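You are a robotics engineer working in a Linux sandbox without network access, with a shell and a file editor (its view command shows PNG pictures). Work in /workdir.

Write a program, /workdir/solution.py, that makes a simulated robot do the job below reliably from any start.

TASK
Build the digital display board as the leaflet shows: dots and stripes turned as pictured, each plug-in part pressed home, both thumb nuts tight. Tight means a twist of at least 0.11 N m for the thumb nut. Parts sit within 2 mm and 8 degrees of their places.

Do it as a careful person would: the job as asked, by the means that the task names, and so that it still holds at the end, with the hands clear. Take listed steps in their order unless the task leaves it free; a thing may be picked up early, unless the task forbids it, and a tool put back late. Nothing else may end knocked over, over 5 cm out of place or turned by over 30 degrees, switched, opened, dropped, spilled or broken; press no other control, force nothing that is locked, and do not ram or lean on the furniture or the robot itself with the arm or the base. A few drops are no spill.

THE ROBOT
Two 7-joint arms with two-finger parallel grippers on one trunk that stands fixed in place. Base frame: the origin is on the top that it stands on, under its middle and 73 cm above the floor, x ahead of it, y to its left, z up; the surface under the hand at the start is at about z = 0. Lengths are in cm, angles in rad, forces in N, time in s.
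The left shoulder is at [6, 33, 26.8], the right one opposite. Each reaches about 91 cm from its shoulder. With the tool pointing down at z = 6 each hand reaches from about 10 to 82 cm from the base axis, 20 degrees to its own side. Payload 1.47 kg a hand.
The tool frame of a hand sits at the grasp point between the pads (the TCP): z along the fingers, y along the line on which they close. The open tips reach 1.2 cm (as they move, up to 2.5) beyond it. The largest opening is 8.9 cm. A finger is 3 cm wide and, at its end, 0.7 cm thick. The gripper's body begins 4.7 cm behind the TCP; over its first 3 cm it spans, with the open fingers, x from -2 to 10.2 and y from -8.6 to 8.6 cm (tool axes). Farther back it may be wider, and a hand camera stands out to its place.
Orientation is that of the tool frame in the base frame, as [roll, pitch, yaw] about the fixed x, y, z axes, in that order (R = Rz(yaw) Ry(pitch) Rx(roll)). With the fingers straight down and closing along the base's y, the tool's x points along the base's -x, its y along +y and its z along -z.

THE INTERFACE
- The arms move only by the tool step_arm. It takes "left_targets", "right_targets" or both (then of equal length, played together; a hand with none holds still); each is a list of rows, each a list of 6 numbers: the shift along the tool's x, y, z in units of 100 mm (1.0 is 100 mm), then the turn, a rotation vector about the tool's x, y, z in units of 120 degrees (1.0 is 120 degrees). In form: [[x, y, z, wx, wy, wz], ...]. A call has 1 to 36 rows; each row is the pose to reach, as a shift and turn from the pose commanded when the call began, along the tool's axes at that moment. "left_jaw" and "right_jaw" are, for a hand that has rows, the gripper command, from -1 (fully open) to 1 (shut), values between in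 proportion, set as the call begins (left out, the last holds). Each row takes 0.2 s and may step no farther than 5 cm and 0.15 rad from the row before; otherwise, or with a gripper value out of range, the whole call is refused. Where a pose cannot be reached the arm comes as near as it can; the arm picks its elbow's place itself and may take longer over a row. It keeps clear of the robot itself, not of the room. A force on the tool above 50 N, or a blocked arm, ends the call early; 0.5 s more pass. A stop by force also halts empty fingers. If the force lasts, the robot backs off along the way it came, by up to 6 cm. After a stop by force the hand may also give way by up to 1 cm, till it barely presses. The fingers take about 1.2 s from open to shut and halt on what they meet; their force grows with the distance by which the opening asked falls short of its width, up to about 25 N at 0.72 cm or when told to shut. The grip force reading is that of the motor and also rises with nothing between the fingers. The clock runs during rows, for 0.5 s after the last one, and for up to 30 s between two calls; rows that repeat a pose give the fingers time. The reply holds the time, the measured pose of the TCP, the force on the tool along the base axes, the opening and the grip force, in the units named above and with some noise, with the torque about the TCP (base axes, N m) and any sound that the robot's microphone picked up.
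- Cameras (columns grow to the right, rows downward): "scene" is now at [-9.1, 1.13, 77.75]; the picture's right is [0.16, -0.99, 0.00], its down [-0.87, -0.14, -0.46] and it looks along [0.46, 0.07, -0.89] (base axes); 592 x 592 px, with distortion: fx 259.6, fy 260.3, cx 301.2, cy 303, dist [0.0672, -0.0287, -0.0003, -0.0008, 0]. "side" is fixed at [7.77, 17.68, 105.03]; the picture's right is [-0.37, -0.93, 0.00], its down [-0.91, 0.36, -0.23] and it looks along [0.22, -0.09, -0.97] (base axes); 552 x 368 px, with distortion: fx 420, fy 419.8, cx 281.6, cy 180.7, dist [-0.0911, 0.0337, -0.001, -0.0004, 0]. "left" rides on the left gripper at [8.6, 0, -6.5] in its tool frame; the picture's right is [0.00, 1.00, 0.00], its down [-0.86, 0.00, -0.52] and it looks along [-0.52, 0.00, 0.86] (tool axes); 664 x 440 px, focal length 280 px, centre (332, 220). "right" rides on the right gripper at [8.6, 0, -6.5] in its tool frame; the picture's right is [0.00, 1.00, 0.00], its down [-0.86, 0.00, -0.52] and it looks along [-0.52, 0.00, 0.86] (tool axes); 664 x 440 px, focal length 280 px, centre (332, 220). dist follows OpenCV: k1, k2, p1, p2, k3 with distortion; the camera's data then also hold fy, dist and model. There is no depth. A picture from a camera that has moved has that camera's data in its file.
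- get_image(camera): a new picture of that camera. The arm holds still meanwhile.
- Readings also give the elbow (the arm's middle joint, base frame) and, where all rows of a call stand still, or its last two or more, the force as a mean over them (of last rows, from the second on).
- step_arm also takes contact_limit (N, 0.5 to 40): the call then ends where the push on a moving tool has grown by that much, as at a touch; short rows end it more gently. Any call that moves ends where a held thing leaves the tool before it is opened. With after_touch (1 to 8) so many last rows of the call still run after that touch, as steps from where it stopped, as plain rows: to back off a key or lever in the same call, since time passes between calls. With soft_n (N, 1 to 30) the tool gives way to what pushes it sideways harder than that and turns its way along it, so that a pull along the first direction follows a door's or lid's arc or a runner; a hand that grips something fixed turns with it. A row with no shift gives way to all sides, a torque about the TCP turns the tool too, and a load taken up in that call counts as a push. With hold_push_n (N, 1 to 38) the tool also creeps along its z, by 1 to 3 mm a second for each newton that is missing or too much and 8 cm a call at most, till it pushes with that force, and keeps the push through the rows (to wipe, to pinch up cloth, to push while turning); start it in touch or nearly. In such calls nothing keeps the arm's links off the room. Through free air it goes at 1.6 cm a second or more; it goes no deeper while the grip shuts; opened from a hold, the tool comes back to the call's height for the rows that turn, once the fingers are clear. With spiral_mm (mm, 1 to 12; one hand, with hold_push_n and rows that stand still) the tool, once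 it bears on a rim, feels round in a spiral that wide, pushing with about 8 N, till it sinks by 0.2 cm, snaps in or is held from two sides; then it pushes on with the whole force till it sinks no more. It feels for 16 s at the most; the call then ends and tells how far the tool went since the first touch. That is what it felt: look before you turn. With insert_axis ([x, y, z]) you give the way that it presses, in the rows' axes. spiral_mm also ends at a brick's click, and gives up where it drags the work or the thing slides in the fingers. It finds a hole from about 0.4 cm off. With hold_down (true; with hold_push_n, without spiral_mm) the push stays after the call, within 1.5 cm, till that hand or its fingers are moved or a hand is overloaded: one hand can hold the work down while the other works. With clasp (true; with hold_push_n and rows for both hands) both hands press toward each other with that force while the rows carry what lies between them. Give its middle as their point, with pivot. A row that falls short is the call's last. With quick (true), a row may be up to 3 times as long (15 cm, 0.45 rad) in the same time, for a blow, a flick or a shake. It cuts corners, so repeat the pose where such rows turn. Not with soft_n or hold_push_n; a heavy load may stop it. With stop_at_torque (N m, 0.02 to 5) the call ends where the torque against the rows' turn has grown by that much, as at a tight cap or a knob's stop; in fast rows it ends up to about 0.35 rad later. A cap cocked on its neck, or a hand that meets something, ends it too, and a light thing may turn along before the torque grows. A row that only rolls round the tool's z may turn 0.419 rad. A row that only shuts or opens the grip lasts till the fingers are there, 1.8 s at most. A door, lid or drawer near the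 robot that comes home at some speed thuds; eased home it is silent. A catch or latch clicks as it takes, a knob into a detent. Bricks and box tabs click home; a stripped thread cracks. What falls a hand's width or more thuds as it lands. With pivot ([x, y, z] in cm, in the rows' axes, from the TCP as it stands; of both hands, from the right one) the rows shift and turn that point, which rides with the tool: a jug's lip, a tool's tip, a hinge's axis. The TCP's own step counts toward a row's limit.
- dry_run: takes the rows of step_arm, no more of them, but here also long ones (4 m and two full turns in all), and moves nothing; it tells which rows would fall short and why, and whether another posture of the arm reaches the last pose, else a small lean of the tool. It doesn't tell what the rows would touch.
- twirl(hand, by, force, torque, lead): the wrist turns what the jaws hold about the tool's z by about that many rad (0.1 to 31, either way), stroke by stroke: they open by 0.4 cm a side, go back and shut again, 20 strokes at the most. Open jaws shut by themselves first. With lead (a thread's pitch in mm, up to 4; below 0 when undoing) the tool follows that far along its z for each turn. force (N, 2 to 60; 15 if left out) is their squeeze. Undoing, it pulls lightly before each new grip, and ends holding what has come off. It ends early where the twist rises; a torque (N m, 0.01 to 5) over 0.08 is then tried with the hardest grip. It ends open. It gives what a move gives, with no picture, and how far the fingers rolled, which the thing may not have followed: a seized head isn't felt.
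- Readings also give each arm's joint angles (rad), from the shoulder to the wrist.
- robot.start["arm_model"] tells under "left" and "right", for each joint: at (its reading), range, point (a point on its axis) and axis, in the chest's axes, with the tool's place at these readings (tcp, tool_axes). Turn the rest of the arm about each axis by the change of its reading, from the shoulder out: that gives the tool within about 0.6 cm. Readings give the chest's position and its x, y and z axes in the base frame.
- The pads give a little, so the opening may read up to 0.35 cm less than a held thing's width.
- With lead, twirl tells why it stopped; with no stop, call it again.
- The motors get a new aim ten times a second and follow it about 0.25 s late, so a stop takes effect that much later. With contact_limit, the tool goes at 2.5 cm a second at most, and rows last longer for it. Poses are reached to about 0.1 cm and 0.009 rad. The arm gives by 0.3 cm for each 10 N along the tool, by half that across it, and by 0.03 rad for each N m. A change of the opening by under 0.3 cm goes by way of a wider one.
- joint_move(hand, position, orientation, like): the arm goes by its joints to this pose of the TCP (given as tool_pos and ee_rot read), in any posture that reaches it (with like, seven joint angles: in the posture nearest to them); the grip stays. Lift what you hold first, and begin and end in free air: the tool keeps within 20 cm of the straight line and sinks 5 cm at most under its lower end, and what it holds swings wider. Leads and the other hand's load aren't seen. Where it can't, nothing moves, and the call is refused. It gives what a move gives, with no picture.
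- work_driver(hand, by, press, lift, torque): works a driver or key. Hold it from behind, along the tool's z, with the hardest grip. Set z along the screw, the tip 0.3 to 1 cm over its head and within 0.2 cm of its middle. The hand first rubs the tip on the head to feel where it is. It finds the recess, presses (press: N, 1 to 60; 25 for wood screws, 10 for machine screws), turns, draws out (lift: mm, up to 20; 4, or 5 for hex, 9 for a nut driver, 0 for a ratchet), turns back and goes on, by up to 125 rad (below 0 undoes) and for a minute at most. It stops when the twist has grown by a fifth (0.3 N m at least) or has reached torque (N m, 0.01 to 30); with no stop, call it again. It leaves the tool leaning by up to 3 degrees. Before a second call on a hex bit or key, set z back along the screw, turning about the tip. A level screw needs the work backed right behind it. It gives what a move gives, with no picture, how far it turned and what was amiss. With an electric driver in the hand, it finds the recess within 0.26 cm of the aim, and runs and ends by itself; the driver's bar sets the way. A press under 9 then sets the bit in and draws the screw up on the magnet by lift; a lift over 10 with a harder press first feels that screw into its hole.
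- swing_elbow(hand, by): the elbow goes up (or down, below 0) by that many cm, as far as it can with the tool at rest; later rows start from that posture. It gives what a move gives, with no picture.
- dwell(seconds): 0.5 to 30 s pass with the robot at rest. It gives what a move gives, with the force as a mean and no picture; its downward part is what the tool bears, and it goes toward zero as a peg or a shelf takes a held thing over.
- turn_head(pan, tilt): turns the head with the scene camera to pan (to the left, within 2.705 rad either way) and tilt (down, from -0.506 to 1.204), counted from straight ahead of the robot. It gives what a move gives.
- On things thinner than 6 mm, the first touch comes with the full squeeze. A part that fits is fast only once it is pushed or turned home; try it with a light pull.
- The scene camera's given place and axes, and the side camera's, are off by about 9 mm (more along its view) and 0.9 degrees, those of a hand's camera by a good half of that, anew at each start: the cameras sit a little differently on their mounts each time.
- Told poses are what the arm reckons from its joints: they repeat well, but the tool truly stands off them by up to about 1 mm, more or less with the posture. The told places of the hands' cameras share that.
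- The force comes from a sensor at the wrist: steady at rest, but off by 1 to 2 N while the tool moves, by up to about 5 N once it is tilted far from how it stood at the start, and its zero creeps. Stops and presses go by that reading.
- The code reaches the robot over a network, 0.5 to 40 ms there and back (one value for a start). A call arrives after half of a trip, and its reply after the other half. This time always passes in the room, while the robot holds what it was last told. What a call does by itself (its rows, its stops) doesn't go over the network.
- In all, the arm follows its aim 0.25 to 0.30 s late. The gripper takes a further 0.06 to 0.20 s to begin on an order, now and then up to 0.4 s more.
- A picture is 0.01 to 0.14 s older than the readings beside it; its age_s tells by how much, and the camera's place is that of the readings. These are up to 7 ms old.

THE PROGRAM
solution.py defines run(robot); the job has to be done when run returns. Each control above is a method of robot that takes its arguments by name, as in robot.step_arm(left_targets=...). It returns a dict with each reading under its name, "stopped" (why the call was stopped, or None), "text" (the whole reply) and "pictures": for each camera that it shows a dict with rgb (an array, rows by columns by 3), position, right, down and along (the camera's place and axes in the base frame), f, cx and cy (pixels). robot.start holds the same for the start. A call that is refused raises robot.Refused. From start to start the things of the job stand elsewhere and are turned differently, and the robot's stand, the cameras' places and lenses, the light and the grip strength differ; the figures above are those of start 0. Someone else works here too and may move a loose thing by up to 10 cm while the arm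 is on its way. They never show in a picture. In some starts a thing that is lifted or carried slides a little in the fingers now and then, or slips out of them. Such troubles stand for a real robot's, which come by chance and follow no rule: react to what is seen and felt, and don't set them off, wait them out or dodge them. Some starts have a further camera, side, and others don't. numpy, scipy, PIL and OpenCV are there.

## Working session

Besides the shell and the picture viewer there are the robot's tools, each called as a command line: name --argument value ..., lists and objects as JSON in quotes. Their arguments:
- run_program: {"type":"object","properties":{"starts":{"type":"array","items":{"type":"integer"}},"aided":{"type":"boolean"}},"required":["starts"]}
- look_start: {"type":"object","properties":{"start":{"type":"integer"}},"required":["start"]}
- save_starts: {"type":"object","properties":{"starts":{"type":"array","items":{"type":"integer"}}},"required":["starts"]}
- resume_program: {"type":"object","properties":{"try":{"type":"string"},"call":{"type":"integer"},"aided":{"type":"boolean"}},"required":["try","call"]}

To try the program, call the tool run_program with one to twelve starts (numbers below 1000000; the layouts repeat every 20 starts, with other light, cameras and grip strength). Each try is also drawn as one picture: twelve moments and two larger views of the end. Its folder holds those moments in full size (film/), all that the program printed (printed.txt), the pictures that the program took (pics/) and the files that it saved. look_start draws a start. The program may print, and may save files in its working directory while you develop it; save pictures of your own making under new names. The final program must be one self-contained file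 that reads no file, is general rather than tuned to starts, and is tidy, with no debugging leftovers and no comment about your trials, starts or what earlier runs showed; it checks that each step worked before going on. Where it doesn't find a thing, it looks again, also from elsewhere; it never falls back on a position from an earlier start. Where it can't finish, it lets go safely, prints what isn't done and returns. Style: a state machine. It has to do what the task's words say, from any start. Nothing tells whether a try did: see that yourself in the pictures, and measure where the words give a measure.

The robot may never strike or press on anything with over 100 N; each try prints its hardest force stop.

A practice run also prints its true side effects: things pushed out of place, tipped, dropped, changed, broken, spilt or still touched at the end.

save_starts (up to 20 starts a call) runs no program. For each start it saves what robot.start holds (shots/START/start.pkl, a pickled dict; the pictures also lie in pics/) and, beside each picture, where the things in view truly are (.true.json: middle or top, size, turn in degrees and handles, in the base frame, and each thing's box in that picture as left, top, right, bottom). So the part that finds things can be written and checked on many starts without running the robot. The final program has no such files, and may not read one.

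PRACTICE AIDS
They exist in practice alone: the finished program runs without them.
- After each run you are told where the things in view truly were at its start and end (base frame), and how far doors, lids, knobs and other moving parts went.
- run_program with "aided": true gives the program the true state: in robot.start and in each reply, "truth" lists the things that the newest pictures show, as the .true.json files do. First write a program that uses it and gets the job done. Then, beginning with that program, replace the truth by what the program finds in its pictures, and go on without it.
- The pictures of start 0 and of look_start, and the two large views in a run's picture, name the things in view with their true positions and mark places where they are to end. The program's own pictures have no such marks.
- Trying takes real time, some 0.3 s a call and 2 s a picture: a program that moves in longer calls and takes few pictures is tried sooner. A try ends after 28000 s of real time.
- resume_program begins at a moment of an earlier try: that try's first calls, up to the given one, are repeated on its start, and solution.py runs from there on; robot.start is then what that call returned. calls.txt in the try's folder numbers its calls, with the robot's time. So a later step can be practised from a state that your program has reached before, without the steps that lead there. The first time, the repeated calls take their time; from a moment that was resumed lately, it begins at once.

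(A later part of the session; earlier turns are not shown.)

```bash
cd /workdir && cat src/a_geom.py src/b_kin.py src/c_solid.py src/d_models.py
```

```text
import time
from dataclasses import dataclass, replace

import cv2
import numpy as np
from scipy import ndimage, optimize
from scipy.spatial import ConvexHull
from scipy.spatial.transform import Rotation

# ----------------------------------------------------------------------------
# Geometry. Lengths are in cm, poses are 4 x 4 matrices in the base frame.
# ----------------------------------------------------------------------------

X, Y, Z = np.eye(3)


def unit(v):
    v = np.asarray(v, float)
    return v / np.maximum(np.linalg.norm(v, axis=-1, keepdims=True), 1e-12)


def rot(axis, degrees):
    return Rotation.from_rotvec(np.radians(degrees) * unit(axis)).as_matrix()


def pose(p=(0, 0, 0), R=None):
    T = np.eye(4)
    T[:3, 3] = p
    if R is not None:
        T[:3, :3] = R
    return T


def inv(T):
    return pose(-T[:3, :3].T @ T[:3, 3], T[:3, :3].T)


def apply(T, points):
    return np.asarray(points, float) @ T[:3, :3].T + T[:3, 3]


def shifted(T, by):
    return pose(T[:3, 3] + by, T[:3, :3])


def twist(v):
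    """The pose of a shift v[:3] and a rotation vector v[3:]."""
    return pose(v[:3], cv2.Rodrigues(np.array(v[3:6], float))[0])


def rotvec(R):
    return Rotation.from_matrix(R).as_rotvec()


def angle_between(a, b):
    return float(np.degrees(np.arccos(np.clip(unit(a) @ unit(b), -1, 1))))


def heading(v):
    return float(np.degrees(np.arctan2(v[1], v[0])))


def wrap(degrees, period=360):
    return (degrees + period / 2) % period - period / 2


def downward(side, lean=0.0):
    """Tool axes with the camera toward the heading `side`, raised by `lean` degrees."""
    return rot(Z, side) @ rot(Y, -lean) @ np.diag([1.0, -1.0, -1.0])

# ----------------------------------------------------------------------------
# Arm kinematics
# ----------------------------------------------------------------------------


class Chain:
    """One arm's joints, from the model that the robot tells."""

    def __init__(self, model, chest):
        self.at = np.array(model["at"])
        self.low, self.high = np.array(model["range"]).T
        self.points = np.array(model["point"]) + chest
        self.axes = unit(model["axis"])
        self.tool = pose(np.array(model["tcp"]) + chest, Rotation.from_matrix(np.array(model["tool_axes"]).T).as_matrix())
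        self.shoulder = self.points[0]
        self.sense = np.sign(self.axes[0, 2])
        self.balls = self._balls()

    def _balls(self):
        """Spheres round the links: (joint that carries it, centre at the model's readings, radius)."""
        upright = self.frames(np.zeros((1, 7)))[0]
        outline = [(1, 0, 0, 6, 6), (1, 0, 9, 4, 6), (2, 0, 18, 0, 6), (2, 5.2, 29.3, 3, 6), (3, 5.2, 29.3, 6.5, 5),
                   (3, -2.5, 31, 5, 5), (3, -2.5, 39, 2, 5), (4, -2.5, 47, 0, 5), (4, -2.5, 55, 3, 5),
                   (4, -2.5, 63.5, 4, 5), (5, -10, 63.5, 0, 5), (5, -10, 70, 0, 4.5)]
        return [(j, apply(inv(upright[j]), self.shoulder + [x, s * y, z]), r)
                for j, x, z, y, r in outline for s in ((1, -1) if y else (1,))]

    def frames(self, q):
        """For postures q (n x 7), how each link has moved from the model's readings."""
        out = np.empty((len(q), 7, 4, 4))
        T = np.eye(4)
        for j in range(7):
            K = np.cross(np.eye(3), self.axes[j])
            a = (q[:, j] - self.at[j])[:, None, None]
            step = np.tile(np.eye(4), (len(q), 1, 1))
            step[:, :3, :3] += np.sin(a) * K + (1 - np.cos(a)) * (K @ K)
            step[:, :3, 3] = self.points[j] - step[:, :3, :3] @ self.points[j]
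            out[:, j] = T = T @ step
        return out

    def tool_at(self, q):
        return self.frames(np.atleast_2d(q))[:, 6] @ self.tool

    def spheres(self, q):
        """Centres (n x k x 3) and radii (k) of the spheres round the links."""
        F = self.frames(np.atleast_2d(q))
        centres = np.stack([F[:, j, :3, :3] @ c + F[:, j, :3, 3] for j, c, _ in self.balls], 1)
        return centres, np.array([r for _, _, r in self.balls])

    def solve(self, targets, q, rounds=25):
        """Postures near q (n x 7) that reach the targets (n x 4 x 4), and which of them do."""
        q = np.array(q, float)
        for _ in range(rounds):
            F = self.frames(q)
            T = F[:, 6] @ self.tool
            error = np.hstack([(targets[:, :3, 3] - T[:, :3, 3]) / 30,
                               rotvec(targets[:, :3, :3] @ T[:, :3, :3].transpose(0, 2, 1))])
            size = np.linalg.norm(error, axis=1)
            if size.max() < 3e-4:
                break
            axes = np.einsum("njab,jb->nja", F[:, :, :3, :3], self.axes)
            points = np.einsum("njab,jb->nja", F[:, :, :3, :3], self.points) + F[:, :, :3, 3]
            J = np.concatenate([np.cross(axes, T[:, None, :3, 3] - points) / 30, axes], 2)
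            gain = np.linalg.solve(J.transpose(0, 2, 1) @ J + 1e-3 * np.eye(6), error[..., None])
            step = (J @ gain)[..., 0]
            q += step / np.maximum(1, np.abs(step).max(1, keepdims=True) / 0.5)
            q[:, :6] = np.clip(q[:, :6], self.low[:6], self.high[:6])
        q[:, 6] = wrap(q[:, 6], 2 * np.pi)
        return q, (size < 2e-3) & (self.slack(q) >= 0)

    def slack(self, q):
        """How far the postures are from the nearest joint limit."""
        return np.minimum(q - self.low, self.high - q).min(-1)

    def postures(self, target):
        """Postures that reach the target with the elbow swung to different sides."""
        flange = apply(target, [0, 0, -15]) - self.shoulder
        toward = np.arctan2(flange[1], flange[0])
        bend = np.interp(np.hypot(*flange[:2]), [20, 70], [-0.5, 0.8])
        seeds = [[self.sense * (toward - swing), bend, self.sense * swing, 2.6 - bend, 0, 0.6, 0]
                 for swing in (0, 0.4, -0.4, 0.8, -0.8, 1.3, -1.3)]
        seeds += [[self.sense * toward, bend, 0, 2.6 - bend, roll, 0.3, 0] for roll in (1.2, -1.2, 2.4, -2.4)]
        seeds = np.array(seeds)
        spin = (self.tool_at(seeds)[:, :3, :3].transpose(0, 2, 1) @ target[:3, :3])
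        seeds[:, 6] = self.sense * np.arctan2(spin[:, 1, 0] - spin[:, 0, 1], spin[:, 0, 0] + spin[:, 1, 1])
        q, good = self.solve(np.tile(target, (len(seeds), 1, 1)), seeds)
        return q[good]

# ----------------------------------------------------------------------------
# Shapes: convex solids with painted faces
# ----------------------------------------------------------------------------


@dataclass
class Solid:
    corners: np.ndarray
    faces: list
    paints: list
    flat: bool = False
    thin: bool = False

    def __post_init__(self):
        loops = [self.corners[f] for f in self.faces]
        self.normals = unit([np.cross(p, np.roll(p, -1, 0)).sum(0) for p in loops])
        self.offsets = np.array([n @ p[0] for n, p in zip(self.normals, loops)])

    def moved(self, T):
        return Solid(apply(T, self.corners), self.faces, self.paints, self.flat, self.thin)


def prism(outline, z0, z1, paint, top=None, bottom=None, **flags):
    """A convex outline drawn up from z0 to z1; `paint` is one for all sides, or a list."""
    outline = np.array(outline, float)
    n = len(outline)
    if np.sum(outline[:, 0] * np.roll(outline[:, 1], -1) - outline[:, 1] * np.roll(outline[:, 0], -1)) < 0:
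        outline = outline[::-1]
    sides = [paint] * n if isinstance(paint, str) else list(paint)
    corners = np.vstack([np.c_[outline, np.full(n, z0)], np.c_[outline, np.full(n, z1)]])
    faces = [[i, (i + 1) % n, (i + 1) % n + n, i + n] for i in range(n)] + [list(range(n, 2 * n)), list(range(n))[::-1]]
    return Solid(corners, faces, sides + [top or sides[0], bottom or sides[0]], **flags)


def oblong(x, y, length, width):
    return [(x + i * length / 2, y + j * width / 2) for i, j in ((-1, -1), (1, -1), (1, 1), (-1, 1))]


def circle(x, y, radius, n=24):
    a = (np.arange(n) + 0.5) * 2 * np.pi / n
    return np.c_[x + radius * np.cos(a), y + radius * np.sin(a)]


def mark(outline, z, paint):
    """Print on an upward face at the height z."""
    return prism(outline, z - 0.001, z + 0.008, paint, flat=True)


class Shape:
    """Solids with sample points along their edges and over their faces."""

    def __init__(self, solids, step=0.1):
        self.solids = solids
        bodies = [s for s in solids if not s.flat]
        self.corners = np.vstack([s.corners for s in bodies])
        self.centre = (self.corners.min(0) + self.corners.max(0)) / 2
        self.radius = np.linalg.norm(self.corners - self.centre, axis=1).max()
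        self.step = step
        self.plane_normals = np.vstack([s.normals for s in bodies])
        self.plane_offsets = np.concatenate([s.offsets for s in bodies])
        self.first_plane = np.cumsum([0] + [len(s.faces) for s in bodies[:-1]])
        self._edges = None
        self._skins = {}

    def distance(self, points):
        """A lower bound of the distance from points to the shape; below 0 inside it."""
        gaps = points @ self.plane_normals.T - self.plane_offsets
        return np.maximum.reduceat(gaps, self.first_plane, axis=-1).min(-1)

    def hides(self, points, eye, grow=-0.005):
        """Which of the points the shape hides from the eye."""
        gaps = (points @ self.plane_normals.T - self.plane_offsets - grow).astype(np.float32)
        rate = (self.plane_normals @ eye - self.plane_offsets - grow).astype(np.float32) - gaps
        rate[np.abs(rate) < 1e-6] = 1e-6
        t = -gaps / rate
        enter = np.maximum.reduceat(np.where(rate < 0, t, 0), self.first_plane, axis=1)
        leave = np.minimum.reduceat(np.where(rate > 0, t, 1), self.first_plane, axis=1)
        return (np.maximum(enter, 0) < leave).any(1)

    def in_drawing_order(self, eye):
        """The solids from the bottom up, and of those on one level the far ones first."""
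        return sorted(self.solids, key=lambda s: (s.flat, round(s.corners[:, 2].min(), 1), -np.linalg.norm(s.corners.mean(0) - eye)))

    @property
    def edges(self):
        """Points on the edges, with the step to the next, the normals and paints of the two faces, and which are print."""
        if self._edges is None:
            rows, paints, printed = [], [], []
            for s in self.solids:
                if s.thin:
                    continue
                owner = {(f[i - 1], f[i]): k for k, f in enumerate(s.faces) for i in range(len(f))}
                for (i, j), a in owner.items():
                    b, along = owner[j, i], s.corners[j] - s.corners[i]
                    length = np.linalg.norm(along)
                    if i < j and length > 0.015:
                        n = max(1, round(length / self.step))
                        for t in (np.arange(n) + 0.5) / n:
                            rows.append([s.corners[i] + t * along, along / n, s.normals[a], s.normals[b]])
                            paints.append([PAINTS.index(s.paints[a]), PAINTS.index(s.paints[b])])
                            printed.append(s.flat)
            self._edges = *np.array(rows).transpose(1, 0, 2), np.array(paints), np.array(printed)
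        return self._edges

    def skin(self, step):
        """Points over the outer faces, with their normals scaled by the area that they stand for, and their paints."""
        if step not in self._skins:
            points, areas, paints = [], [], []
            marks = [s for s in self.solids if s.flat]
            for s in self.solids:
                for face, normal, paint in zip(s.faces, s.normals, s.paints):
                    if s.flat and face is not s.faces[-2]:
                        continue
                    p, area = scatter(s.corners[face], normal, step)
                    keep = self.distance(p + 0.02 * normal) > 0
                    for m in marks:
                        if m is not s:
                            keep &= ((p + 0.004 * normal) @ m.normals.T - m.offsets).max(1) > 0
                    points += list(p[keep])
                    areas += [normal * area] * keep.sum()
                    paints += [PAINTS.index(paint)] * keep.sum()
            self._skins[step] = np.array(points, np.float32), np.array(areas, np.float32), np.array(paints)
        return self._skins[step]


def scatter(loop, normal, step):
    """Points spread evenly over a convex face, and the area of each."""
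    sides = np.roll(loop, -1, 0) - loop
    u = unit(sides[np.linalg.norm(sides, axis=1).argmax()])
    axes = np.array([u, np.cross(normal, u)])
    flat = (loop - loop[0]) @ axes.T
    low, span = flat.min(0), np.ptp(flat, axis=0)
    n = np.maximum(1, np.round(span / step)).astype(int)
    grid = low + (np.argwhere(np.ones(n)) + 0.5) * span / n
    points = loop[0] + grid @ axes
    inward = np.cross(normal, sides)
    points = points[(points @ inward.T >= np.sum(inward * loop, 1)).all(1)]
    return points, np.linalg.norm(np.cross(loop, np.roll(loop, -1, 0)).sum(0)) / 2 / max(len(points), 1)

# ----------------------------------------------------------------------------
# The kit, the fixtures and the hand
# ----------------------------------------------------------------------------

PIN = 0.55
PCB_TOP, SOCKET_TOP, TIGHT_NUT = 1.6, 2.2, 3.55
STUDS = {"left": -7.9, "right": 7.9}
FULL_OPENING = 8.89


@dataclass(eq=False)
class Kind:
    """A sort of part. Its frame stands at its foot; a round body has its axis along z."""

    name: str
    size: tuple
    solids: list
    pins: list = ()
    round: bool = False
    spins: int = 1
    flips: bool = False

    def __post_init__(self):
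        self.middle = np.array([0, 0, PIN * bool(self.pins) + self.size[2] / 2])
        self.half = np.array(self.size) / 2
        self.body = Shape(self.solids)
        self.shape = Shape(self.solids + list(self.pins))
        flips = [np.eye(3), rot(X, 180)][:1 + self.flips]
        self.same = [self.turned(rot(Z, 360 * i / self.spins) @ R) for i in range(self.spins) for R in flips]
        self.rests, self.firmness = self._rests()

    def turned(self, R):
        return pose(self.middle) @ pose(R=R) @ pose(-self.middle)

    def _rests(self):
        """The poses in which the part lies on a level surface with its middle above the origin, and how firmly."""
        rests, firmness = [], []
        corners = self.shape.corners - self.middle
        for facet in ConvexHull(corners).equations:
            up, height = -facet[:3], -facet[3]
            R = Rotation.align_vectors([Z], [up])[0].as_matrix()
            feet = (corners[corners @ up < 0.02 - height] @ R[:2].T).astype(np.float32)
            margin = cv2.pointPolygonTest(cv2.convexHull(feet), (0, 0), True)
            if self.round and abs(up[2]) < 0.05:
                up, R, margin = Y, rot(X, 90), 0.2 * self.size[2]
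            known = any(up @ (rest @ T)[2, :3] > 0.99 for rest in rests for T in self.same)
            if height < 2 and (margin > 0.145 * height or up[2] > 0.999) and not known:
                rests.append(pose(height * Z, R) @ pose(-self.middle))
                firmness.append(margin / height)
        return rests, firmness


def block(length, width, height, paint, top=None, x=0, y=0, z=0, **flags):
    return prism(oblong(x, y, length, width), z, z + height, paint, top, **flags)


def disc(diameter, height, paint, top=None, bottom=None, x=0, y=0, z=0, n=24):
    return prism(circle(x, y, diameter / 2, n), z, z + height, paint, top, bottom)


def dot(x, y, diameter, z, paint):
    return mark(circle(x, y, diameter / 2, 12), z, paint)


def combs(length, apart):
    return [block(length, 0.08, PIN, "pins", y=y, thin=True) for y in (-apart / 2, apart / 2)]


def legs(apart):
    return [block(0.1, 0.1, PIN, "wire", x=x) for x in (-apart / 2, apart / 2)]


def digit():
    top = PIN + 0.85
    bars = [oblong(0.11 * y - 0.065, y, 1.0, 0.26) for y in (-1.19, 0, 1.19)]
    bars += [[(x + 0.11 * b + a, b) for a, b in oblong(0, y, 0.26, 0.95)] for x in (-0.63, 0.52) for y in (-0.6, 0.6)]
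    marks = [mark(bar, top, "white") for bar in bars] + [dot(0.9, -1.24, 0.36, top, "red")]
    return Kind("digit", (2.5, 3.4, 0.85), [block(2.5, 3.4, 0.85, "grey", "face", z=PIN), *marks], combs(1.2, 2.54))


def colon():
    marks = [dot(0, y, 0.38, PIN + 0.85, "white") for y in (-0.6, 0.6)]
    return Kind("colon", (1.0, 3.4, 0.85), [block(1.0, 3.4, 0.85, "grey", "black", z=PIN), *marks], combs(0.45, 2.54), spins=2)


def chip(name, length, width, spot, text, rows):
    marks = [dot(*spot, 0.3, PIN + 0.45, "white"), mark(oblong(0.2, 0, text, 0.33), PIN + 0.45, "text")]
    return Kind(name, (length, width, 0.45), [block(length, width, 0.45, "black", z=PIN), *marks], combs(length - 0.35, rows))


def capacitor(name, diameter, height, paint, apart):
    sleeve = ["stripe" if abs(i - 13) <= 1 else paint for i in range(27)]
    marks = [dot(0, 0, 0.8 * diameter, PIN + height, "lid"), mark(oblong(-0.45 * diameter, 0, 0.1 * diameter, 0.32 * diameter), PIN + height, "stripe")]
    return Kind(name, (diameter, diameter, height), [disc(diameter, height, sleeve, z=PIN, n=27), *marks], legs(apart), round=True)


def ring(name, diameter, height, paint, top, hole):
    mouth = dot(0, 0, hole, height, "hole")
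    solids = [disc(diameter, height, paint, top, top), mouth, mouth.moved(pose(height * Z, rot(X, 180)))]
    return Kind(name, (diameter, diameter, height), solids, round=True, spins=24, flips=True)


def cap(paint):
    solids = [disc(1.28, 0.92, paint), dot(0, 0, 0.45, 0, "hole").moved(pose(R=rot(X, 180)))]
    return Kind(f"{paint} cap", (1.28, 1.28, 0.92), solids, round=True, spins=24)


def pane():
    outline = [(i * x, j * y) for i, j in ((1, 1), (-1, 1), (-1, -1), (1, -1)) for x, y in ((8.8, 1.85), (8.55, 2.1))[::i * j]]
    holes = [dot(x, 0, 0.48, 0.25, "hole") for x in (-7.9, 7.9)]
    return Kind("pane", (17.6, 4.2, 0.25), [prism(outline, 0, 0.25, "glass"), *holes], spins=2)


KINDS = {kind.name: kind for kind in [
    digit(), colon(), pane(), cap("red"), cap("yellow"),
    chip("long chip", 3.55, 1.5, (-1.37, -0.51), 1.5, 1.2),
    chip("short chip", 2.0, 1.0, (-0.58, -0.29), 1.0, 0.76),
    capacitor("blue capacitor", 1.3, 2.15, "blue", 0.5),
    capacitor("brown capacitor", 1.0, 1.55, "brown", 0.35),
    Kind("relay", (1.9, 1.5, 1.45), [block(1.9, 1.5, 1.45, "orange", z=PIN)], combs(1.25, 1.0), spins=2),
    Kind("buzzer", (1.6, 1.6, 0.95), [disc(1.6, 0.95, "black", z=PIN), dot(0, 0, 0.26, PIN + 0.95, "pit")], legs(0.65),
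         round=True, spins=2),
    Kind("fuse", (0.62, 0.62, 3.2), [disc(0.62, 0.6, "metal", n=12), disc(0.58, 2.0, "white", z=0.6, n=12),
                                     disc(0.62, 0.6, "metal", z=2.6, n=12)], round=True, spins=24, flips=True),
    Kind("cell", (2.0, 2.0, 0.32), [disc(2.0, 0.32, "metal", "mirror", "mirror")], round=True, spins=24, flips=True),
    ring("spacer", 1.1, 1.7, "nylon", "white", 0.5),
    ring("nut", 1.8, 0.72, "knurl", "brass", 0.44),
]}


@dataclass(eq=False)
class Seat:
    """Where a part belongs in the board's frame: x runs to the right and y to the back."""

    label: str
    kind: Kind
    place: np.ndarray
    entry: float = PIN  # how far above its place the part first meets the board
    push: float = 14.0  # the force that sends it home, N
    snaps: bool = True
    drop: float = 0.0  # how far above its place it may be let go


def lying(name, x, y, z, R):
    """The pose of a part on its side, from its middle."""
    return pose([x, y, z], R) @ pose(-KINDS[name].middle)


def seat(label, name, x, y, z=SOCKET_TOP - PIN, R=None, **how):
    return Seat(label, KINDS[name], pose([x, y, z]) if R is None else lying(name, x, y, z, R), **how)


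SEATS = [
    *[seat(f"digit {i + 1}", "digit", x, 3.3) for i, x in enumerate((-5.1, -2.2, 2.2, 5.1))],
    seat("colon", "colon", 0, 3.3),
    seat("long chip", "long chip", -5.2, -1.2), seat("short chip", "short chip", -0.4, -1.2),
    seat("brown capacitor", "brown capacitor", 6.8, -1.2), seat("blue capacitor", "blue capacitor", 3.4, -1.2),
    seat("buzzer", "buzzer", -3.4, -4.3), seat("relay", "relay", -6.8, -4.3),
    seat("fuse", "fuse", 0.1, -4.3, 2.4, rot(Y, 90) @ rot(Z, 90), entry=0.5),
    seat("cell", "cell", 3.5, -4.3, 2.6, rot(X, 90), entry=0.9, push=6, snaps=False, drop=0.5),
    *[seat(f"{paint} cap", f"{paint} cap", x, -4.3, 2.05, entry=0.45, push=17) for paint, x in (("red", 6.1), ("yellow", 8.3))],
    *[seat(f"{side} spacer", "spacer", x, 3.3, PCB_TOP, entry=2.95, push=6, snaps=False, drop=1.0) for side, x in STUDS.items()],
    seat("pane", "pane", 0, 3.3, 3.3, entry=1.25, push=6, snaps=False),
    *[seat(f"{side} nut", "nut", x, 3.3, 3.9, entry=0.65, push=5, snaps=False) for side, x in STUDS.items()],
]

# Where the rack keeps parts, in its own frame.
HOMES = {"pane": pose([0, 4.2, 2]), "fuse": lying("fuse", 0.45, -4.8, 2, rot(Y, 90) @ rot(Z, 90)), "cell": lying("cell", 5.4, -4.8, 2, rot(X, 90))}


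def socket(x, y, length, width, slot, apart, foot=PCB_TOP, paint="black"):
    slots = [mark(oblong(x, y + dy, slot, 0.16), foot + 0.6, "pit") for dy in {-apart / 2, apart / 2}]
    return [block(length, width, 0.6, paint, x=x, y=y, z=foot), *slots]


def board_shape():
    solids = [block(23.35, 13.1, 0.5, "navy", y=0.15)]
    for i in (-1, 1):
        for j in (-1, 1):
            solids += [block(0.5, 1.7, 1.22, "navy", x=9.8 * i, y=0.15 + 5.7 * j, z=0.5),
                       block(1.2, 0.5, 1.22, "navy", x=8.95 * i, y=0.15 + 6.3 * j, z=0.5)]
        solids += [dot(10.8 * i, 0.15, 0.8, 0.5, "metal"), disc(0.36, 2.95, "metal", x=7.9 * i, y=3.3, z=PCB_TOP, n=8),
                   block(0.5, 0.9, 0.9, "metal", x=0.1 + i, y=-4.3, z=PCB_TOP, thin=True),
                   block(0.1, 0.6, 1.0, "metal", x=0.1 + 1.73 * i, y=-4.3, z=PCB_TOP, thin=True),
                   block(1.2, 1.2, 0.43, "black", x=7.2 + 1.1 * i, y=-4.3, z=PCB_TOP),
                   disc(0.4, 0.47, "metal", x=7.2 + 1.1 * i, y=-4.3, z=2.03, n=8)]
    solids += [block(19, 12, 0.16, "green", y=0.15, z=PCB_TOP - 0.16), block(2.6, 0.9, 0.9, "black", x=3.5, y=-4.3, z=PCB_TOP)]
    for row in [(x, 3.3, 2.3, 3.2, 1.32, 2.54) for x in (-5.1, -2.2, 2.2, 5.1)] + [
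            (0, 3.3, 1.0, 3.2, 0.56, 2.54), (-5.2, -1.2, 3.8, 1.8, 3.35, 1.2), (-0.4, -1.2, 2.2, 1.3, 1.75, 0.76),
            (3.4, -1.2, 1.3, 0.9, 0.65, 0), (6.8, -1.2, 1.1, 0.9, 0.49, 0), (-6.8, -4.3, 2.1, 1.7, 1.35, 1.0),
            (-3.4, -4.3, 1.5, 1.0, 0.9, 0)]:
        solids += socket(*row)
    return Shape(solids, 0.25)


def foam_shape():
    solids = [block(18, 13.6, 1.0, "pink")]
    for row in [(x, 4.0, 2.5, 3.4, 1.35, 2.54) for x in (-6.6, -2.2, 2.2, 6.6)] + [
            (-7.0, -2.6, 1.2, 3.4, 0.6, 2.54), (-2.0, -0.4, 4.0, 2.0, 3.4, 1.2), (2.8, -0.4, 1.5, 1.1, 0.7, 0),
            (6.8, -0.4, 1.3, 1.1, 0.55, 0), (-2.0, -4.4, 2.4, 1.5, 1.8, 0.76), (2.8, -4.4, 2.3, 1.9, 1.4, 1.0),
            (6.8, -4.4, 1.7, 1.2, 0.95, 0)]:
        solids += socket(*row, foot=1.0, paint="pink")
    return Shape(solids, 0.3)


def rack_shape():
    solids = [block(19, 13.6, 1.0, "pine"), block(2.9, 1.1, 0.8, "pine", x=5.4, y=-4.8, z=1)]
    for i in (-1, 1):
        solids += [block(0.75, 3.2, 1.0, "pine", x=5.5 * i, y=4.2, z=1), block(0.35, 1.25, 0.9, "pine", x=0.45 + i, y=-4.8, z=1),
                   disc(0.3, 0.8, "pine", x=-5.4 + 1.8 * i, y=-0.6, z=1, n=6)]
    return Shape(solids, 0.3)


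BOARD, FOAM, RACK = board_shape(), foam_shape(), rack_shape()
LEAFLET = Shape([prism([(0, 0), (22, 0), (22, 34), (20, 34)], -21, 21, "print").moved(pose(R=rot(X, 90)))], 0.5)
FULL_RACK = Shape(RACK.solids + [KINDS["pane"].solids[0].moved(HOMES["pane"])], 0.3)


# The camera mast and the columns of the arms.
STAND = Shape([disc(9.9, 5.5, "black", n=16), disc(7, 9, "black", n=12), block(20, 5.3, 2.6, "black", x=-2.7, z=8.1),
               disc(4, 75, "black", n=8).moved(pose([-0.5, 0, 10], rot(Y, -9))),
               *[disc(width, height, "paper", x=6, y=y, n=16) for y in (33, -33) for width, height in ((9.6, 20), (12.8, 1.2))]], 0.3)


def room_shape(board, leaflets):
    """What the arms keep clear of, from the board's place and the poses that the leaflet may have."""
    walls = [block(400, 100, 280, "paper", y=board[1] + 61.5 + 50, z=-80), block(100, 400, 280, "paper", x=board[0] + 39 + 50, z=-80)]
    return Shape(walls + STAND.solids + [solid.moved(T) for T in leaflets for solid in LEAFLET.solids])


# Spheres round the hand in the tool frame (x, y, z, radius); the last HAND_TIPS are the fingers.
HAND_BALLS = np.array([[0, 0, -13, 5], [0, 2.5, -8.5, 4], [0, -2.5, -8.5, 4], [0, 6, -5, 2.6], [0, -6, -5, 2.6],
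                       [8.9, 0, -6.8, 2.3], [6, 0, -10, 2.3], [0, 2.5, -2, 2.2], [0, -2.5, -2, 2.2], [0, 0, 0.8, 1.7]])
HAND_TIPS = 3
OPEN_TIPS = np.array([[0, y, -0.3, 1.8] for y in (-4.9, -3, 3, 4.9)])


def fingertip(opening):
    """How far the fingers reach beyond the TCP."""
    return np.sqrt(5.5 ** 2 - (opening / 2 - 0.9) ** 2) - 3.03


def finger_solids(opening):
    """The plate, the rib and the links of both fingers, in the tool frame."""
    y, z = 0.51 * opening - 0.014, fingertip(opening)

    def rib(half, outline):
        return prism(outline, -half, half, "black").moved(pose(R=np.array([Y, Z, X]).T))

    plate = [(-1.6, z - 4.1), (-1.6, z - 0.23), (-1.37, z), (1.37, z), (1.6, z - 0.23), (1.6, z - 4.1)]
    finger = [prism(plate, -y - 0.62, -y, "black").moved(pose(R=rot(X, 90))),
              rib(0.8, oblong(y + 0.96, z - 2.4, 0.69, 2.48)),
              rib(2.3, [(y + 0.1, z - 4.4), (y + 0.7, z - 3.9), (y + 1.5, z - 4.2), (y + 1.6, z - 5.0), (2.7, -7.5), (0.3, -7.5)]),
              rib(1.1, [(y, z - 3.4), (y + 1.5, z - 3.4), (0.6 * y + 4.5, -5.5), (0.6 * y + 0.7, -5.5)])]
    return finger + [solid.moved(pose(R=rot(Z, 180))) for solid in finger]
```

```bash
cd /workdir && cat src/e_view.py src/f_fit.py
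```

```text
# ----------------------------------------------------------------------------
# Pictures
# ----------------------------------------------------------------------------

# How each paint looks: mean and spread of log red/green, log green/blue and log brightness against the table nearby.
LOOKS = {
    "wood": [(0.25, 0.29, 0.0, 0.03, 0.04, 0.08, 0.97), (0.22, 0.21, -0.03, 0.03, 0.05, 0.14, 0.03)],
    "pine": [(0.23, 0.31, 0.02, 0.03, 0.04, 0.11, 1.0)],
    "pink": [(0.39, -0.05, 0.08, 0.03, 0.03, 0.1, 1.0)],
    "green": [(-0.41, 0.29, -0.43, 0.07, 0.04, 0.1, 0.49), (-0.58, 0.38, -0.44, 0.06, 0.04, 0.1, 0.31),
              (-0.23, 0.18, -0.32, 0.08, 0.05, 0.19, 0.2)],
    "navy": [(-0.2, -0.3, -0.33, 0.04, 0.04, 0.11, 0.52), (-0.11, -0.22, -0.36, 0.04, 0.04, 0.12, 0.48)],
    "paper": [(0.03, 0.02, 0.25, 0.04, 0.04, 0.2, 1.0)],
    "print": [(0.03, 0.02, 0.25, 0.04, 0.04, 0.2, 0.5), (-0.3, 0.2, -0.3, 0.3, 0.2, 0.4, 0.5)],
    "black": [(0.05, -0.01, -0.62, 0.03, 0.03, 0.17, 0.79), (0.18, 0.15, -0.44, 0.04, 0.06, 0.31, 0.16),
              (0.06, 0.02, -0.13, 0.03, 0.03, 0.33, 0.06)],
    "face": [(0.07, 0.02, -0.6, 0.04, 0.04, 0.16, 0.67), (0.08, 0.05, 0.07, 0.03, 0.03, 0.35, 0.33)],
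    "white": [(0.06, 0.04, 0.49, 0.03, 0.03, 0.14, 0.87), (0.06, 0.03, -0.35, 0.03, 0.03, 0.33, 0.13)],
    "grey": [(0.07, 0.02, 0.38, 0.03, 0.04, 0.17, 0.84), (0.0, -0.08, 0.12, 0.04, 0.04, 0.31, 0.16)],
    "text": [(0.04, 0.02, 0.02, 0.02, 0.03, 0.17, 0.76), (0.05, 0.0, -0.51, 0.03, 0.03, 0.16, 0.24)],
    "red": [(0.95, 0.14, -0.35, 0.08, 0.06, 0.13, 0.6), (0.61, 0.13, -0.11, 0.17, 0.11, 0.22, 0.4)],
    "yellow": [(0.2, 0.94, 0.13, 0.03, 0.14, 0.12, 0.71), (0.17, 0.58, 0.27, 0.05, 0.18, 0.15, 0.29)],
    "orange": [(0.41, 0.79, 0.04, 0.04, 0.14, 0.13, 0.76), (0.32, 0.42, 0.16, 0.04, 0.09, 0.18, 0.24)],
    "blue": [(-0.29, -0.52, -0.25, 0.08, 0.05, 0.14, 0.53), (-0.11, -0.39, -0.05, 0.07, 0.08, 0.2, 0.29),
             (0.06, -0.16, 0.16, 0.08, 0.13, 0.25, 0.18)],
    "brown": [(0.54, 0.21, -0.43, 0.07, 0.06, 0.14, 0.64), (0.28, 0.11, 0.0, 0.09, 0.07, 0.19, 0.36)],
    "stripe": [(0.06, 0.0, 0.45, 0.04, 0.05, 0.15, 0.92), (0.0, -0.18, 0.13, 0.04, 0.07, 0.25, 0.08)],
    "metal": [(0.06, 0.01, 0.31, 0.04, 0.04, 0.2, 0.68), (0.17, 0.16, 0.12, 0.03, 0.05, 0.21, 0.27),
              (-0.06, -0.02, -0.08, 0.07, 0.09, 0.29, 0.05)],
    "lid": [(0.2, 0.14, 0.14, 0.04, 0.07, 0.15, 0.52), (0.07, -0.01, 0.41, 0.03, 0.05, 0.18, 0.48)],
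    "nylon": [(0.07, 0.04, 0.4, 0.03, 0.04, 0.14, 0.7), (0.12, 0.12, 0.31, 0.03, 0.04, 0.19, 0.3)],
    "wire": [(0.2, 0.15, -0.07, 0.04, 0.06, 0.22, 0.55), (0.08, 0.01, 0.39, 0.04, 0.05, 0.23, 0.29),
             (0.12, -0.1, -0.2, 0.1, 0.1, 0.24, 0.16)],
    "mirror": [(0.16, 0.2, 0.32, 0.03, 0.03, 0.13, 0.6), (0.16, 0.2, 0.32, 0.03, 0.03, 0.13, 0.3),
               (0.09, 0.04, 0.42, 0.03, 0.04, 0.13, 0.1)],
    "brass": [(0.25, 0.66, -0.09, 0.03, 0.08, 0.21, 0.79), (0.05, 0.29, 0.55, 0.05, 0.22, 0.14, 0.21)],
    "knurl": [(0.37, 0.9, -0.2, 0.03, 0.13, 0.13, 0.57), (0.24, 0.45, 0.16, 0.04, 0.16, 0.13, 0.43)],
    "glass": [(1.05, 0.16, -1.33, 0.02, 0.07, 0.16, 0.8), (0.88, 0.14, -1.12, 0.1, 0.1, 0.23, 0.2)],
    "hole": [(0.05, 0.06, -0.11, 0.03, 0.04, 0.47, 0.77), (0.26, 0.73, -0.39, 0.05, 0.15, 0.29, 0.23)],
    "pit": [(0.05, -0.01, -1.05, 0.03, 0.03, 0.38, 0.91), (0.57, -0.08, -0.74, 0.11, 0.03, 0.35, 0.09)],
    "pins": [(0.16, 0.14, -0.16, 0.03, 0.04, 0.29, 0.84), (0.12, 0.05, -0.58, 0.04, 0.05, 0.25, 0.12),
             (0.27, 0.34, -0.14, 0.04, 0.07, 0.19, 0.05)],
}
PAINTS = list(LOOKS)
# Shade darkens a paint and tints it like the table. Odds of each depth of shade on level, slanted and upright faces:
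SHADES = np.outer([0, 0.25, 0.5, 0.75, 1, 1.25], [0.11, 0.13, -0.7])
SHADE_ODDS = np.array([[0.85, 0.1, 0.03, 0.012, 0.005, 0.003], [0.3, 0.3, 0.2, 0.12, 0.06, 0.02], [0.03, 0.08, 0.17, 0.3, 0.3, 0.12]])
# The large surfaces by which the light is judged (table, foam, board, fixture): mean look and spread of the hue.
GROUNDS = np.float32([[0.25, 0.3, 0, 0.035, 0.04], [0.39, -0.04, 0.06, 0.04, 0.04], [-0.45, 0.33, -0.45, 0.16, 0.08], [-0.16, -0.26, -0.38, 0.07, 0.06]])

# Colours are binned, more finely near that of the table; the last bin stands for pixels that tell nothing.
BINS = np.array([44, 44, 28])
BIN_MIDDLE, BIN_SCALE, BIN_STEP = np.array([0.2, 0.2, -0.3]), np.array([0.2, 0.2, 1.0]), np.array([0.1, 0.11, 0.085])
BLIND = BINS.prod()


def colour_bins(features):
    index = np.clip(np.arcsinh((features - BIN_MIDDLE) / BIN_SCALE) / BIN_STEP + BINS / 2, 0, BINS - 1).astype(np.uint16)
    return ((index[..., 0] * BINS[1] + index[..., 1]) * BINS[2] + index[..., 2]).astype(np.uint16)


def paint_costs():
    """For each paint, slope of the face and colour bin, how unlikely the face is to look like that."""
    scales = [BIN_MIDDLE[i] + BIN_SCALE[i] * np.sinh((np.arange(BINS[i]) + 0.5 - BINS[i] / 2) * BIN_STEP[i]) for i in range(3)]
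    table = np.zeros((len(PAINTS), len(SHADE_ODDS), BLIND + 1), np.float32)
    for rows, blobs in zip(table, LOOKS.values()):
        blobs = np.array(blobs)
        means = blobs[:, :3] + SHADES[:, None]
        bells = [np.exp(-0.5 * ((scales[i] - means[..., i, None]) / blobs[:, 3 + i, None]) ** 2) / blobs[:, 3 + i, None] for i in range(3)]
        density = np.einsum("k,ska,skb,skc->sabc", blobs[:, 6], *bells).reshape(len(SHADES), -1)
        rows[:, :-1] = -np.log(SHADE_ODDS @ density + 3)
    return table.reshape(-1, BLIND + 1)


COSTS = paint_costs()


def look_of(paints, upward):
    """The rows of COSTS for paints on faces whose normals have these upward parts."""
    return 3 * paints + (upward < 0.85) + (upward < 0.3)


def log_colour(rgb):
    r, g, b = cv2.split(np.log(cv2.GaussianBlur(rgb.astype(np.float32), (0, 0), 0.6) + 8))
    return cv2.merge([r - g, g - b, (r + 2 * g + b) / 4])


def told_pose(picture):
    axes = np.array([picture["right"], picture["down"], picture["along"]], float).T
    return pose(picture["position"], Rotation.from_matrix(axes).as_matrix())


class Camera:
    """A hand camera: where the robot says it is mounted, how far off it truly sits, and its colour cast."""

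    def __init__(self, picture, tool):
        self.told_mount = inv(tool) @ told_pose(picture)
        self.error = np.eye(4)
        self.focal, self.centre = float(picture["f"]), np.float32([picture["cx"], picture["cy"]]) - 0.5
        self.casts = []

    def balance(self, colour):
        """Take the colour cast out of a picture, going by the bare table in this and earlier ones."""
        chroma = colour[::6, ::6, :2].reshape(-1, 2) - GROUNDS[0, :2]
        lit = colour[::6, ::6, 2].ravel() > np.log(90)
        cast = np.median(self.casts, axis=0) if self.casts else np.zeros(2)
        for reach in (0.14, 0.08):
            table = lit & (np.linalg.norm(chroma - cast, axis=1) < reach)
            if table.mean() > 0.2:
                cast = np.median(chroma[table], axis=0)
        if len(self.casts) < 9:
            self.casts.append(cast)
        colour[..., :2] -= np.median(self.casts, axis=0)


class View:
    """A picture from a hand camera, with what is known to be in the way."""

    def __init__(self, picture, camera, tool, opening, balls, held=None):
        self.rgb = np.asarray(picture["rgb"])
        self.smooth = cv2.GaussianBlur(self.rgb, (0, 0), 0.7)
        self.camera, self.opening, self.balls = camera, opening, balls
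        self.tool, self.held = tool, held
        self.size = np.array(self.rgb.shape[1::-1])
        self.blocked = self.colours = self.bins = self.ground = None
        self.develop()

    eye = property(lambda self: self.tool @ self.camera.told_mount @ self.camera.error)

    def develop(self):
        self.blocked = self._blocked()
        self.colours = self._colours()

    def pixels(self, local):
        return local[..., :2] / np.maximum(local[..., 2:], 0.5) * self.camera.focal + self.camera.centre

    def project(self, points):
        return self.pixels(apply(inv(self.eye), points))

    def rays(self, pixels):
        flat = (np.asarray(pixels, float) - self.camera.centre) / self.camera.focal
        return unit(np.concatenate([flat, np.ones_like(flat[..., :1])], -1)) @ self.eye[:3, :3].T

    def at_height(self, pixels, z):
        rays, origin = self.rays(pixels), self.eye[:3, 3]
        return origin + rays * (z - origin[2]) / np.minimum(rays[..., 2:], -1e-3)

    def offsets(self, pixels):
        """Places in the flattened picture; those outside it fall on its blind border."""
        u, v = (np.clip(pixels[..., i] + 0.5, 0, self.size[i] - 1).astype(np.int32) for i in (0, 1))
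        return v * np.int32(self.size[0]) + u

    def sees(self, points):
        return ~self.blocked.ravel()[self.offsets(self.project(points))]

    def grid(self, step):
        return np.stack(np.meshgrid(*[(np.arange(n // step) + 0.5) * step - 0.5 for n in self.size]), -1)

    def enlarged(self, coarse):
        return cv2.resize(coarse, tuple(self.size), interpolation=cv2.INTER_LINEAR)

    def draw(self, canvas, solids, T, value=None):
        """Fill in the faces that the solids turn to the camera, with the value or their paints."""
        local = inv(self.eye) @ T
        eye = inv(local)[:3, 3]
        for solid in solids:
            corners = apply(local, solid.corners)
            for k in np.flatnonzero(solid.normals @ eye > solid.offsets):
                loop = in_front(corners[solid.faces[k]])
                if len(loop) > 2:
                    outline = np.round(self.pixels(loop) * 8).astype(np.int32)
                    look = look_of(PAINTS.index(solid.paints[k]), T[2, :3] @ solid.normals[k])
                    cv2.fillConvexPoly(canvas, outline, int(look) if value is None else value, shift=3)

    def expect(self, things):
        """Work out how well the table and the things on it, as (shape, pose) from the bottom up, explain each pixel."""
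        self.bins = self.colours.copy()
        paints = np.full(self.bins.shape, look_of(PAINTS.index("wood"), 1), np.uint8)
        for shape, T in things:
            self.draw(paints, shape.in_drawing_order(apply(inv(T), self.eye[:3, 3])), T)
        near = np.ones((3, 3), np.uint8)
        self.ground = np.minimum.reduce([COSTS[layer, self.bins] for layer in (paints, cv2.dilate(paints, near), cv2.erode(paints, near))])
        for shape, T in things:
            if shape is LEAFLET:
                self.overlook(shape.solids, shifted(T, -0.3 * T[:3, 0]))
        return paints

    def overlook(self, solids, T):
        """From now on the pixels that show these solids tell nothing."""
        mask = np.zeros(self.bins.shape, np.uint8)
        self.draw(mask, solids, T, 1)
        covered = cv2.dilate(mask, np.ones((5, 5), np.uint8)) > 0
        self.bins[covered], self.ground[covered] = BLIND, 0

    def _blocked(self):
        """The pixels that show the robot itself or what it holds."""
        rays = self.rays(self.grid(4))
        reach = self.balls[:, :3] - self.eye[:3, 3]
        along = rays @ reach.T
        arms = ((np.sum(reach ** 2, 1) - along ** 2 < self.balls[:, 3] ** 2) & (along > 0)).any(2)
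        mask = self.enlarged(arms.astype(np.uint8))
        self.draw(mask, STAND.solids, np.eye(4), 1)
        self.draw(mask, finger_solids(self.opening), self.tool, 1)
        if self.held:
            self.draw(mask, self.held[0].shape.solids, self.tool @ self.held[1], 1)
        mask = cv2.dilate(mask, np.ones((9, 9) if self.camera.error[:3, 3].any() else (29, 29), np.uint8))
        mask[[0, -1]] = mask[:, [0, -1]] = 1
        return mask > 0

    def _colours(self):
        """Each pixel's colour, with the light that falls there taken out."""
        colour = log_colour(self.rgb)
        self.camera.balance(colour)
        small = colour[2::4, 2::4]
        match = np.exp(-0.25 * (((small[:, :, None, :2] - GROUNDS[:, :2]) / GROUNDS[:, 3:]) ** 2).sum(3))
        samples, trust = small[..., 2] - GROUNDS[match.argmax(2), 2], match.max(2) * ~self.blocked[2::4, 2::4]
        light = np.full_like(samples, np.sum(samples * trust) / (trust.sum() + 1e-6))
        for blur, slack in ((12, 1.0), (5, 0.35), (3, 0.2)):
            weight = trust * np.exp(-0.5 * ((samples - light) / slack) ** 2)
            light = (cv2.GaussianBlur(samples * weight, (0, 0), blur) + 0.02 * light) / (cv2.GaussianBlur(weight, (0, 0), blur) + 0.02)
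        colour[..., 2] -= self.enlarged(light)
        return np.where(self.blocked, BLIND, colour_bins(colour)).astype(np.uint16)


def in_front(loop, near=1.0):
    """The part of a polygon, in camera axes, that lies in front of the camera."""
    if loop[:, 2].min() >= near:
        return loop
    kept = []
    for a, b in zip(loop, np.roll(loop, -1, 0)):
        if a[2] >= near:
            kept.append(a)
        if (a[2] < near) != (b[2] < near):
            kept.append(a + (b - a) * (near - a[2]) / (b[2] - a[2]))
    return np.array(kept)

# ----------------------------------------------------------------------------
# Fitting shapes to pictures
# ----------------------------------------------------------------------------

RANDOM = np.random.default_rng(0)


def nudged(T, centre, moves):
    """The pose T after each of the moves: a shift and a rotation vector about the centre, in base axes."""
    moves = np.atleast_2d(moves)
    turns = Rotation.from_rotvec(moves[:, 3:]).as_matrix()
    poses = np.tile(np.eye(4), (len(moves), 1, 1))
    poses[:, :3, :3] = turns @ T[:3, :3]
    poses[:, :3, 3] = turns @ (T[:3, 3] - centre) + centre + moves[:, :3]
    return poses


def likeness(views, shape, poses, step, shaded=False):
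    """How much better than the ground behind it the shape explains the pictures at each pose, and its area in them.

    With `shaded`, faces that the shape itself hides are left out; that is slower.
    """
    points, areas, paints = shape.skin(step)
    poses = np.reshape(poses, (-1, 4, 4))
    looks = look_of(paints, poses[:, 2, :3] @ unit(areas).T) * (BLIND + 1)
    score, area, whole = np.zeros((3, len(poses)))
    for view in views:
        for i in range(0, len(poses), 400):
            local = (inv(view.eye) @ poses[i:i + 400]).astype(np.float32)
            seen = points @ local[:, :3, :3].transpose(0, 2, 1) + local[:, None, :3, 3]
            eyes = -np.einsum("nab,na->nb", local[:, :3, :3], local[:, :3, 3])
            weight = np.maximum(0, eyes @ areas.T - np.sum(areas * points, 1)) * view.camera.focal ** 2 / np.maximum(seen[..., 2], 3) ** 3
            if shaded:
                weight *= [~shape.hides(points, eye) for eye in eyes]
            at = view.offsets(view.pixels(seen))
            bins = view.bins.ravel()[at]
            score[i:i + 400] += np.sum(weight * (view.ground.ravel()[at] - COSTS.ravel()[looks[i:i + 400] + bins]), 1)
            area[i:i + 400] += np.sum(weight * (bins != BLIND), 1)
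            whole[i:i + 400] += weight.sum(1)
    return score, np.maximum(area, whole / 2)


def climb(score, T, centre, play, rounds=8, tries=100):
    """The best pose near T, found by drawing poses ever closer round the best ones so far."""
    mean, cover = np.zeros(6), play.T @ play
    for _ in range(rounds):
        moves = np.vstack([mean, RANDOM.multivariate_normal(mean, cover, tries)])
        best = moves[np.argsort(-score(nudged(T, centre, moves)))[:tries // 8]]
        cover = 0.3 * cover + 0.7 * (best - mean).T @ (best - mean) / len(best)
        mean = best.mean(0)
    return nudged(T, centre, mean)[0]


class Outline:
    """The edges of a shape as they are found in a picture, within `reach` pixels of where its pose puts them."""

    def __init__(self, view, shape, T, reach, others=(), among=None):
        self.view = view
        points, steps, one, two, paints, printed = shape.edges
        eye = apply(inv(T), view.eye[:3, 3])
        first, second = np.sum(one * (eye - points), 1) > 0, np.sum(two * (eye - points), 1) > 0
        keep = ((first ^ second) | (first & second & (paints[:, 0] != paints[:, 1]))) & (~printed | (reach < 2.5))
        keep &= among(points) if among else view.sees(apply(T, points))
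        for blocker, place, grow in [(shape, T, -0.005), *[(*other, 0.08) for other in others]]:
            keep[keep] = ~blocker.hides(apply(inv(place) @ T, points[keep]), apply(inv(place), view.eye[:3, 3]), grow)
        self.points = points[keep]
        self.pixels = view.project(apply(T, self.points))
        along = view.project(apply(T, self.points + steps[keep])) - self.pixels
        self.normals = unit(along)[:, ::-1] * [1, -1]
        self.lengths = np.minimum(np.linalg.norm(along, axis=1), 4)
        self.weights = self.lengths
        if keep.any():
            self._search(unit(along), reach)

    def _search(self, along, reach):
        across = np.arange(-reach - 1, reach + 1.1, 0.5)
        line = self.pixels[:, None] + across[:, None] * self.normals[:, None]
        lines = [(line + k * along[:, None]).astype(np.float32) for k in (-1, 0, 1)]
        profile = sum(cv2.remap(self.view.smooth, places, None, cv2.INTER_LINEAR).astype(np.float32) for places in lines)
        slope = np.linalg.norm(profile[:, 2:] - profile[:, :-2], axis=2) / (profile[:, 1:-1].mean((1, 2)) + 90)[:, None]
        peaks = slope[:, 1:-1] * (slope[:, 1:-1] >= np.maximum(slope[:, 2:], slope[:, :-2]))
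        i = (peaks * np.exp(-0.5 * (across[2:-2] / reach) ** 2)).argmax(1)
        rows = np.arange(len(i))
        before, top, after = (slope[rows, i + k] for k in range(3))
        offset = across[2 + i] + np.clip(0.25 * (before - after) / np.minimum(before - 2 * top + after, -1e-6), -0.5, 0.5)
        self.pixels = self.pixels + offset[:, None] * self.normals
        self.weights = self.lengths * np.clip((peaks[rows, i] - 0.03) / 0.08, 0, 1)

    def misses(self, T):
        return np.sum((self.view.project(apply(T, self.points)) - self.pixels) * self.normals, 1)


def share_found(outlines, poses):
    found = sum(outline.weights @ np.exp(-outline.misses(T) ** 2) for outline, T in zip(outlines, poses))
    return found / (sum(outline.lengths.sum() for outline in outlines) + 1e-6)


def descend(misses, weights, spread, scale, guess=0):
    """The values, each about zero within its spread, that make the misses least. Misses over `scale` count little."""
    spread = np.asarray(spread, float)
    guess = guess + np.zeros(len(spread))
    start = misses(guess)
    slopes = np.stack([(misses(guess + 1e-3 * row) - start) / 1e-3 for row in np.diag(spread)], 1)
    x = guess / spread
    start = start - slopes @ x
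    for _ in range(5):
        trust = 0.1 * weights / (scale ** 2 + (start + slopes @ x) ** 2)
        x = -np.linalg.solve((slopes.T * trust) @ slopes + np.eye(len(x)), (slopes.T * trust) @ start)
    return x * spread


def snug(views, shape, T, play, reaches=(3, 2, 1.5), others=(), among=None):
    """The pose near T at which the edges fit best, and the share of the edges that are found there."""
    start, centre, x = T, apply(T, shape.centre), 0
    for reach in reaches:
        outlines = [Outline(view, shape, T, reach, others, among) for view in views]

        def misses(values):
            moved = nudged(start, centre, values @ play)[0]
            return np.concatenate([outline.misses(moved) for outline in outlines])

        x = descend(misses, np.concatenate([outline.weights for outline in outlines]), np.ones(len(play)), reach / 4, x)
        T = nudged(start, centre, x @ play)[0]
    return T, share_found(outlines, [T] * len(outlines))


def level(shift, turn):
    """The play of a thing that stays flat on the table: each row is a likely move, as `nudged` takes it."""
    return np.diag([shift, shift, 0, 0, 0, turn])[[0, 1, 5]]


def free(shift, turn):
    return np.diag([shift] * 3 + [turn] * 3)


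def difference(a, b):
    """The shift and the rotation vector that lead from the pose b to a, in base axes."""
    return np.r_[a[:3, 3] - b[:3, 3], rotvec(a[:3, :3] @ b[:3, :3].T)]


def calibrate(camera, views, board):
    """Find how the camera truly sits, from pictures that show the fingers and the board with the hand turned different ways.

    Returns the board's pose, and the least share of edges found on the board or the fingers.
    """
    sightings, shares = [], []
    for view in views:
        view.expect([])
        T = climb(lambda poses: likeness([view], BOARD, poses, 0.5)[0], board, board[:3, 3], level(1.2, 0.04))
        T = climb(lambda poses: likeness([view], BOARD, poses, 0.4)[0], T, T[:3, 3], np.diag([0.2, 0.2, 0.5, 0.015, 0.015, 0.01]), 6, 60)
        T, share = snug([view], BOARD, T, free(0.3, 0.02), (5, 3, 2, 1.5))
        sightings.append(inv(view.eye) @ T)
        shares.append(share)
    fingers = [Shape(finger_solids(view.opening), 0.08) for view in views]
    spread = np.r_[free(0.4, 0.006).diagonal(), 1, 1, 0.003]
    x = np.zeros(len(spread))
    for reach in (0, 9, 6, 4, 2.5, 1.5, 1.5):
        outlines = [Outline(view, shape, view.tool, reach, among=lambda p: p[:, 2] > fingertip(view.opening) - 2.8)
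                    for view, shape in zip(views, fingers) if reach]

        def misses(values):
            camera.error, place = twist(values[:6]), board @ twist(np.r_[values[6:8], 0, 0, 0, values[8]])
            apart = [difference(view.eye @ T, place) / free(0.05, 0.002).diagonal() * (reach + 1) / 12 for view, T in zip(views, sightings)]
            return np.concatenate(apart + [outline.misses(outline.view.tool) for outline in outlines])

        weights = np.concatenate([np.full(6 * len(views), 90)] + [outline.weights / 3 for outline in outlines])
        x = descend(misses, weights, spread, (reach + 1) / 4 if reach else 3, x)
        misses(x)
    for view in views:
        view.develop()
    return board @ twist(np.r_[x[6:8], 0, 0, 0, x[8]]), min(np.median(shares), share_found(outlines, [view.tool for view in views]))
```

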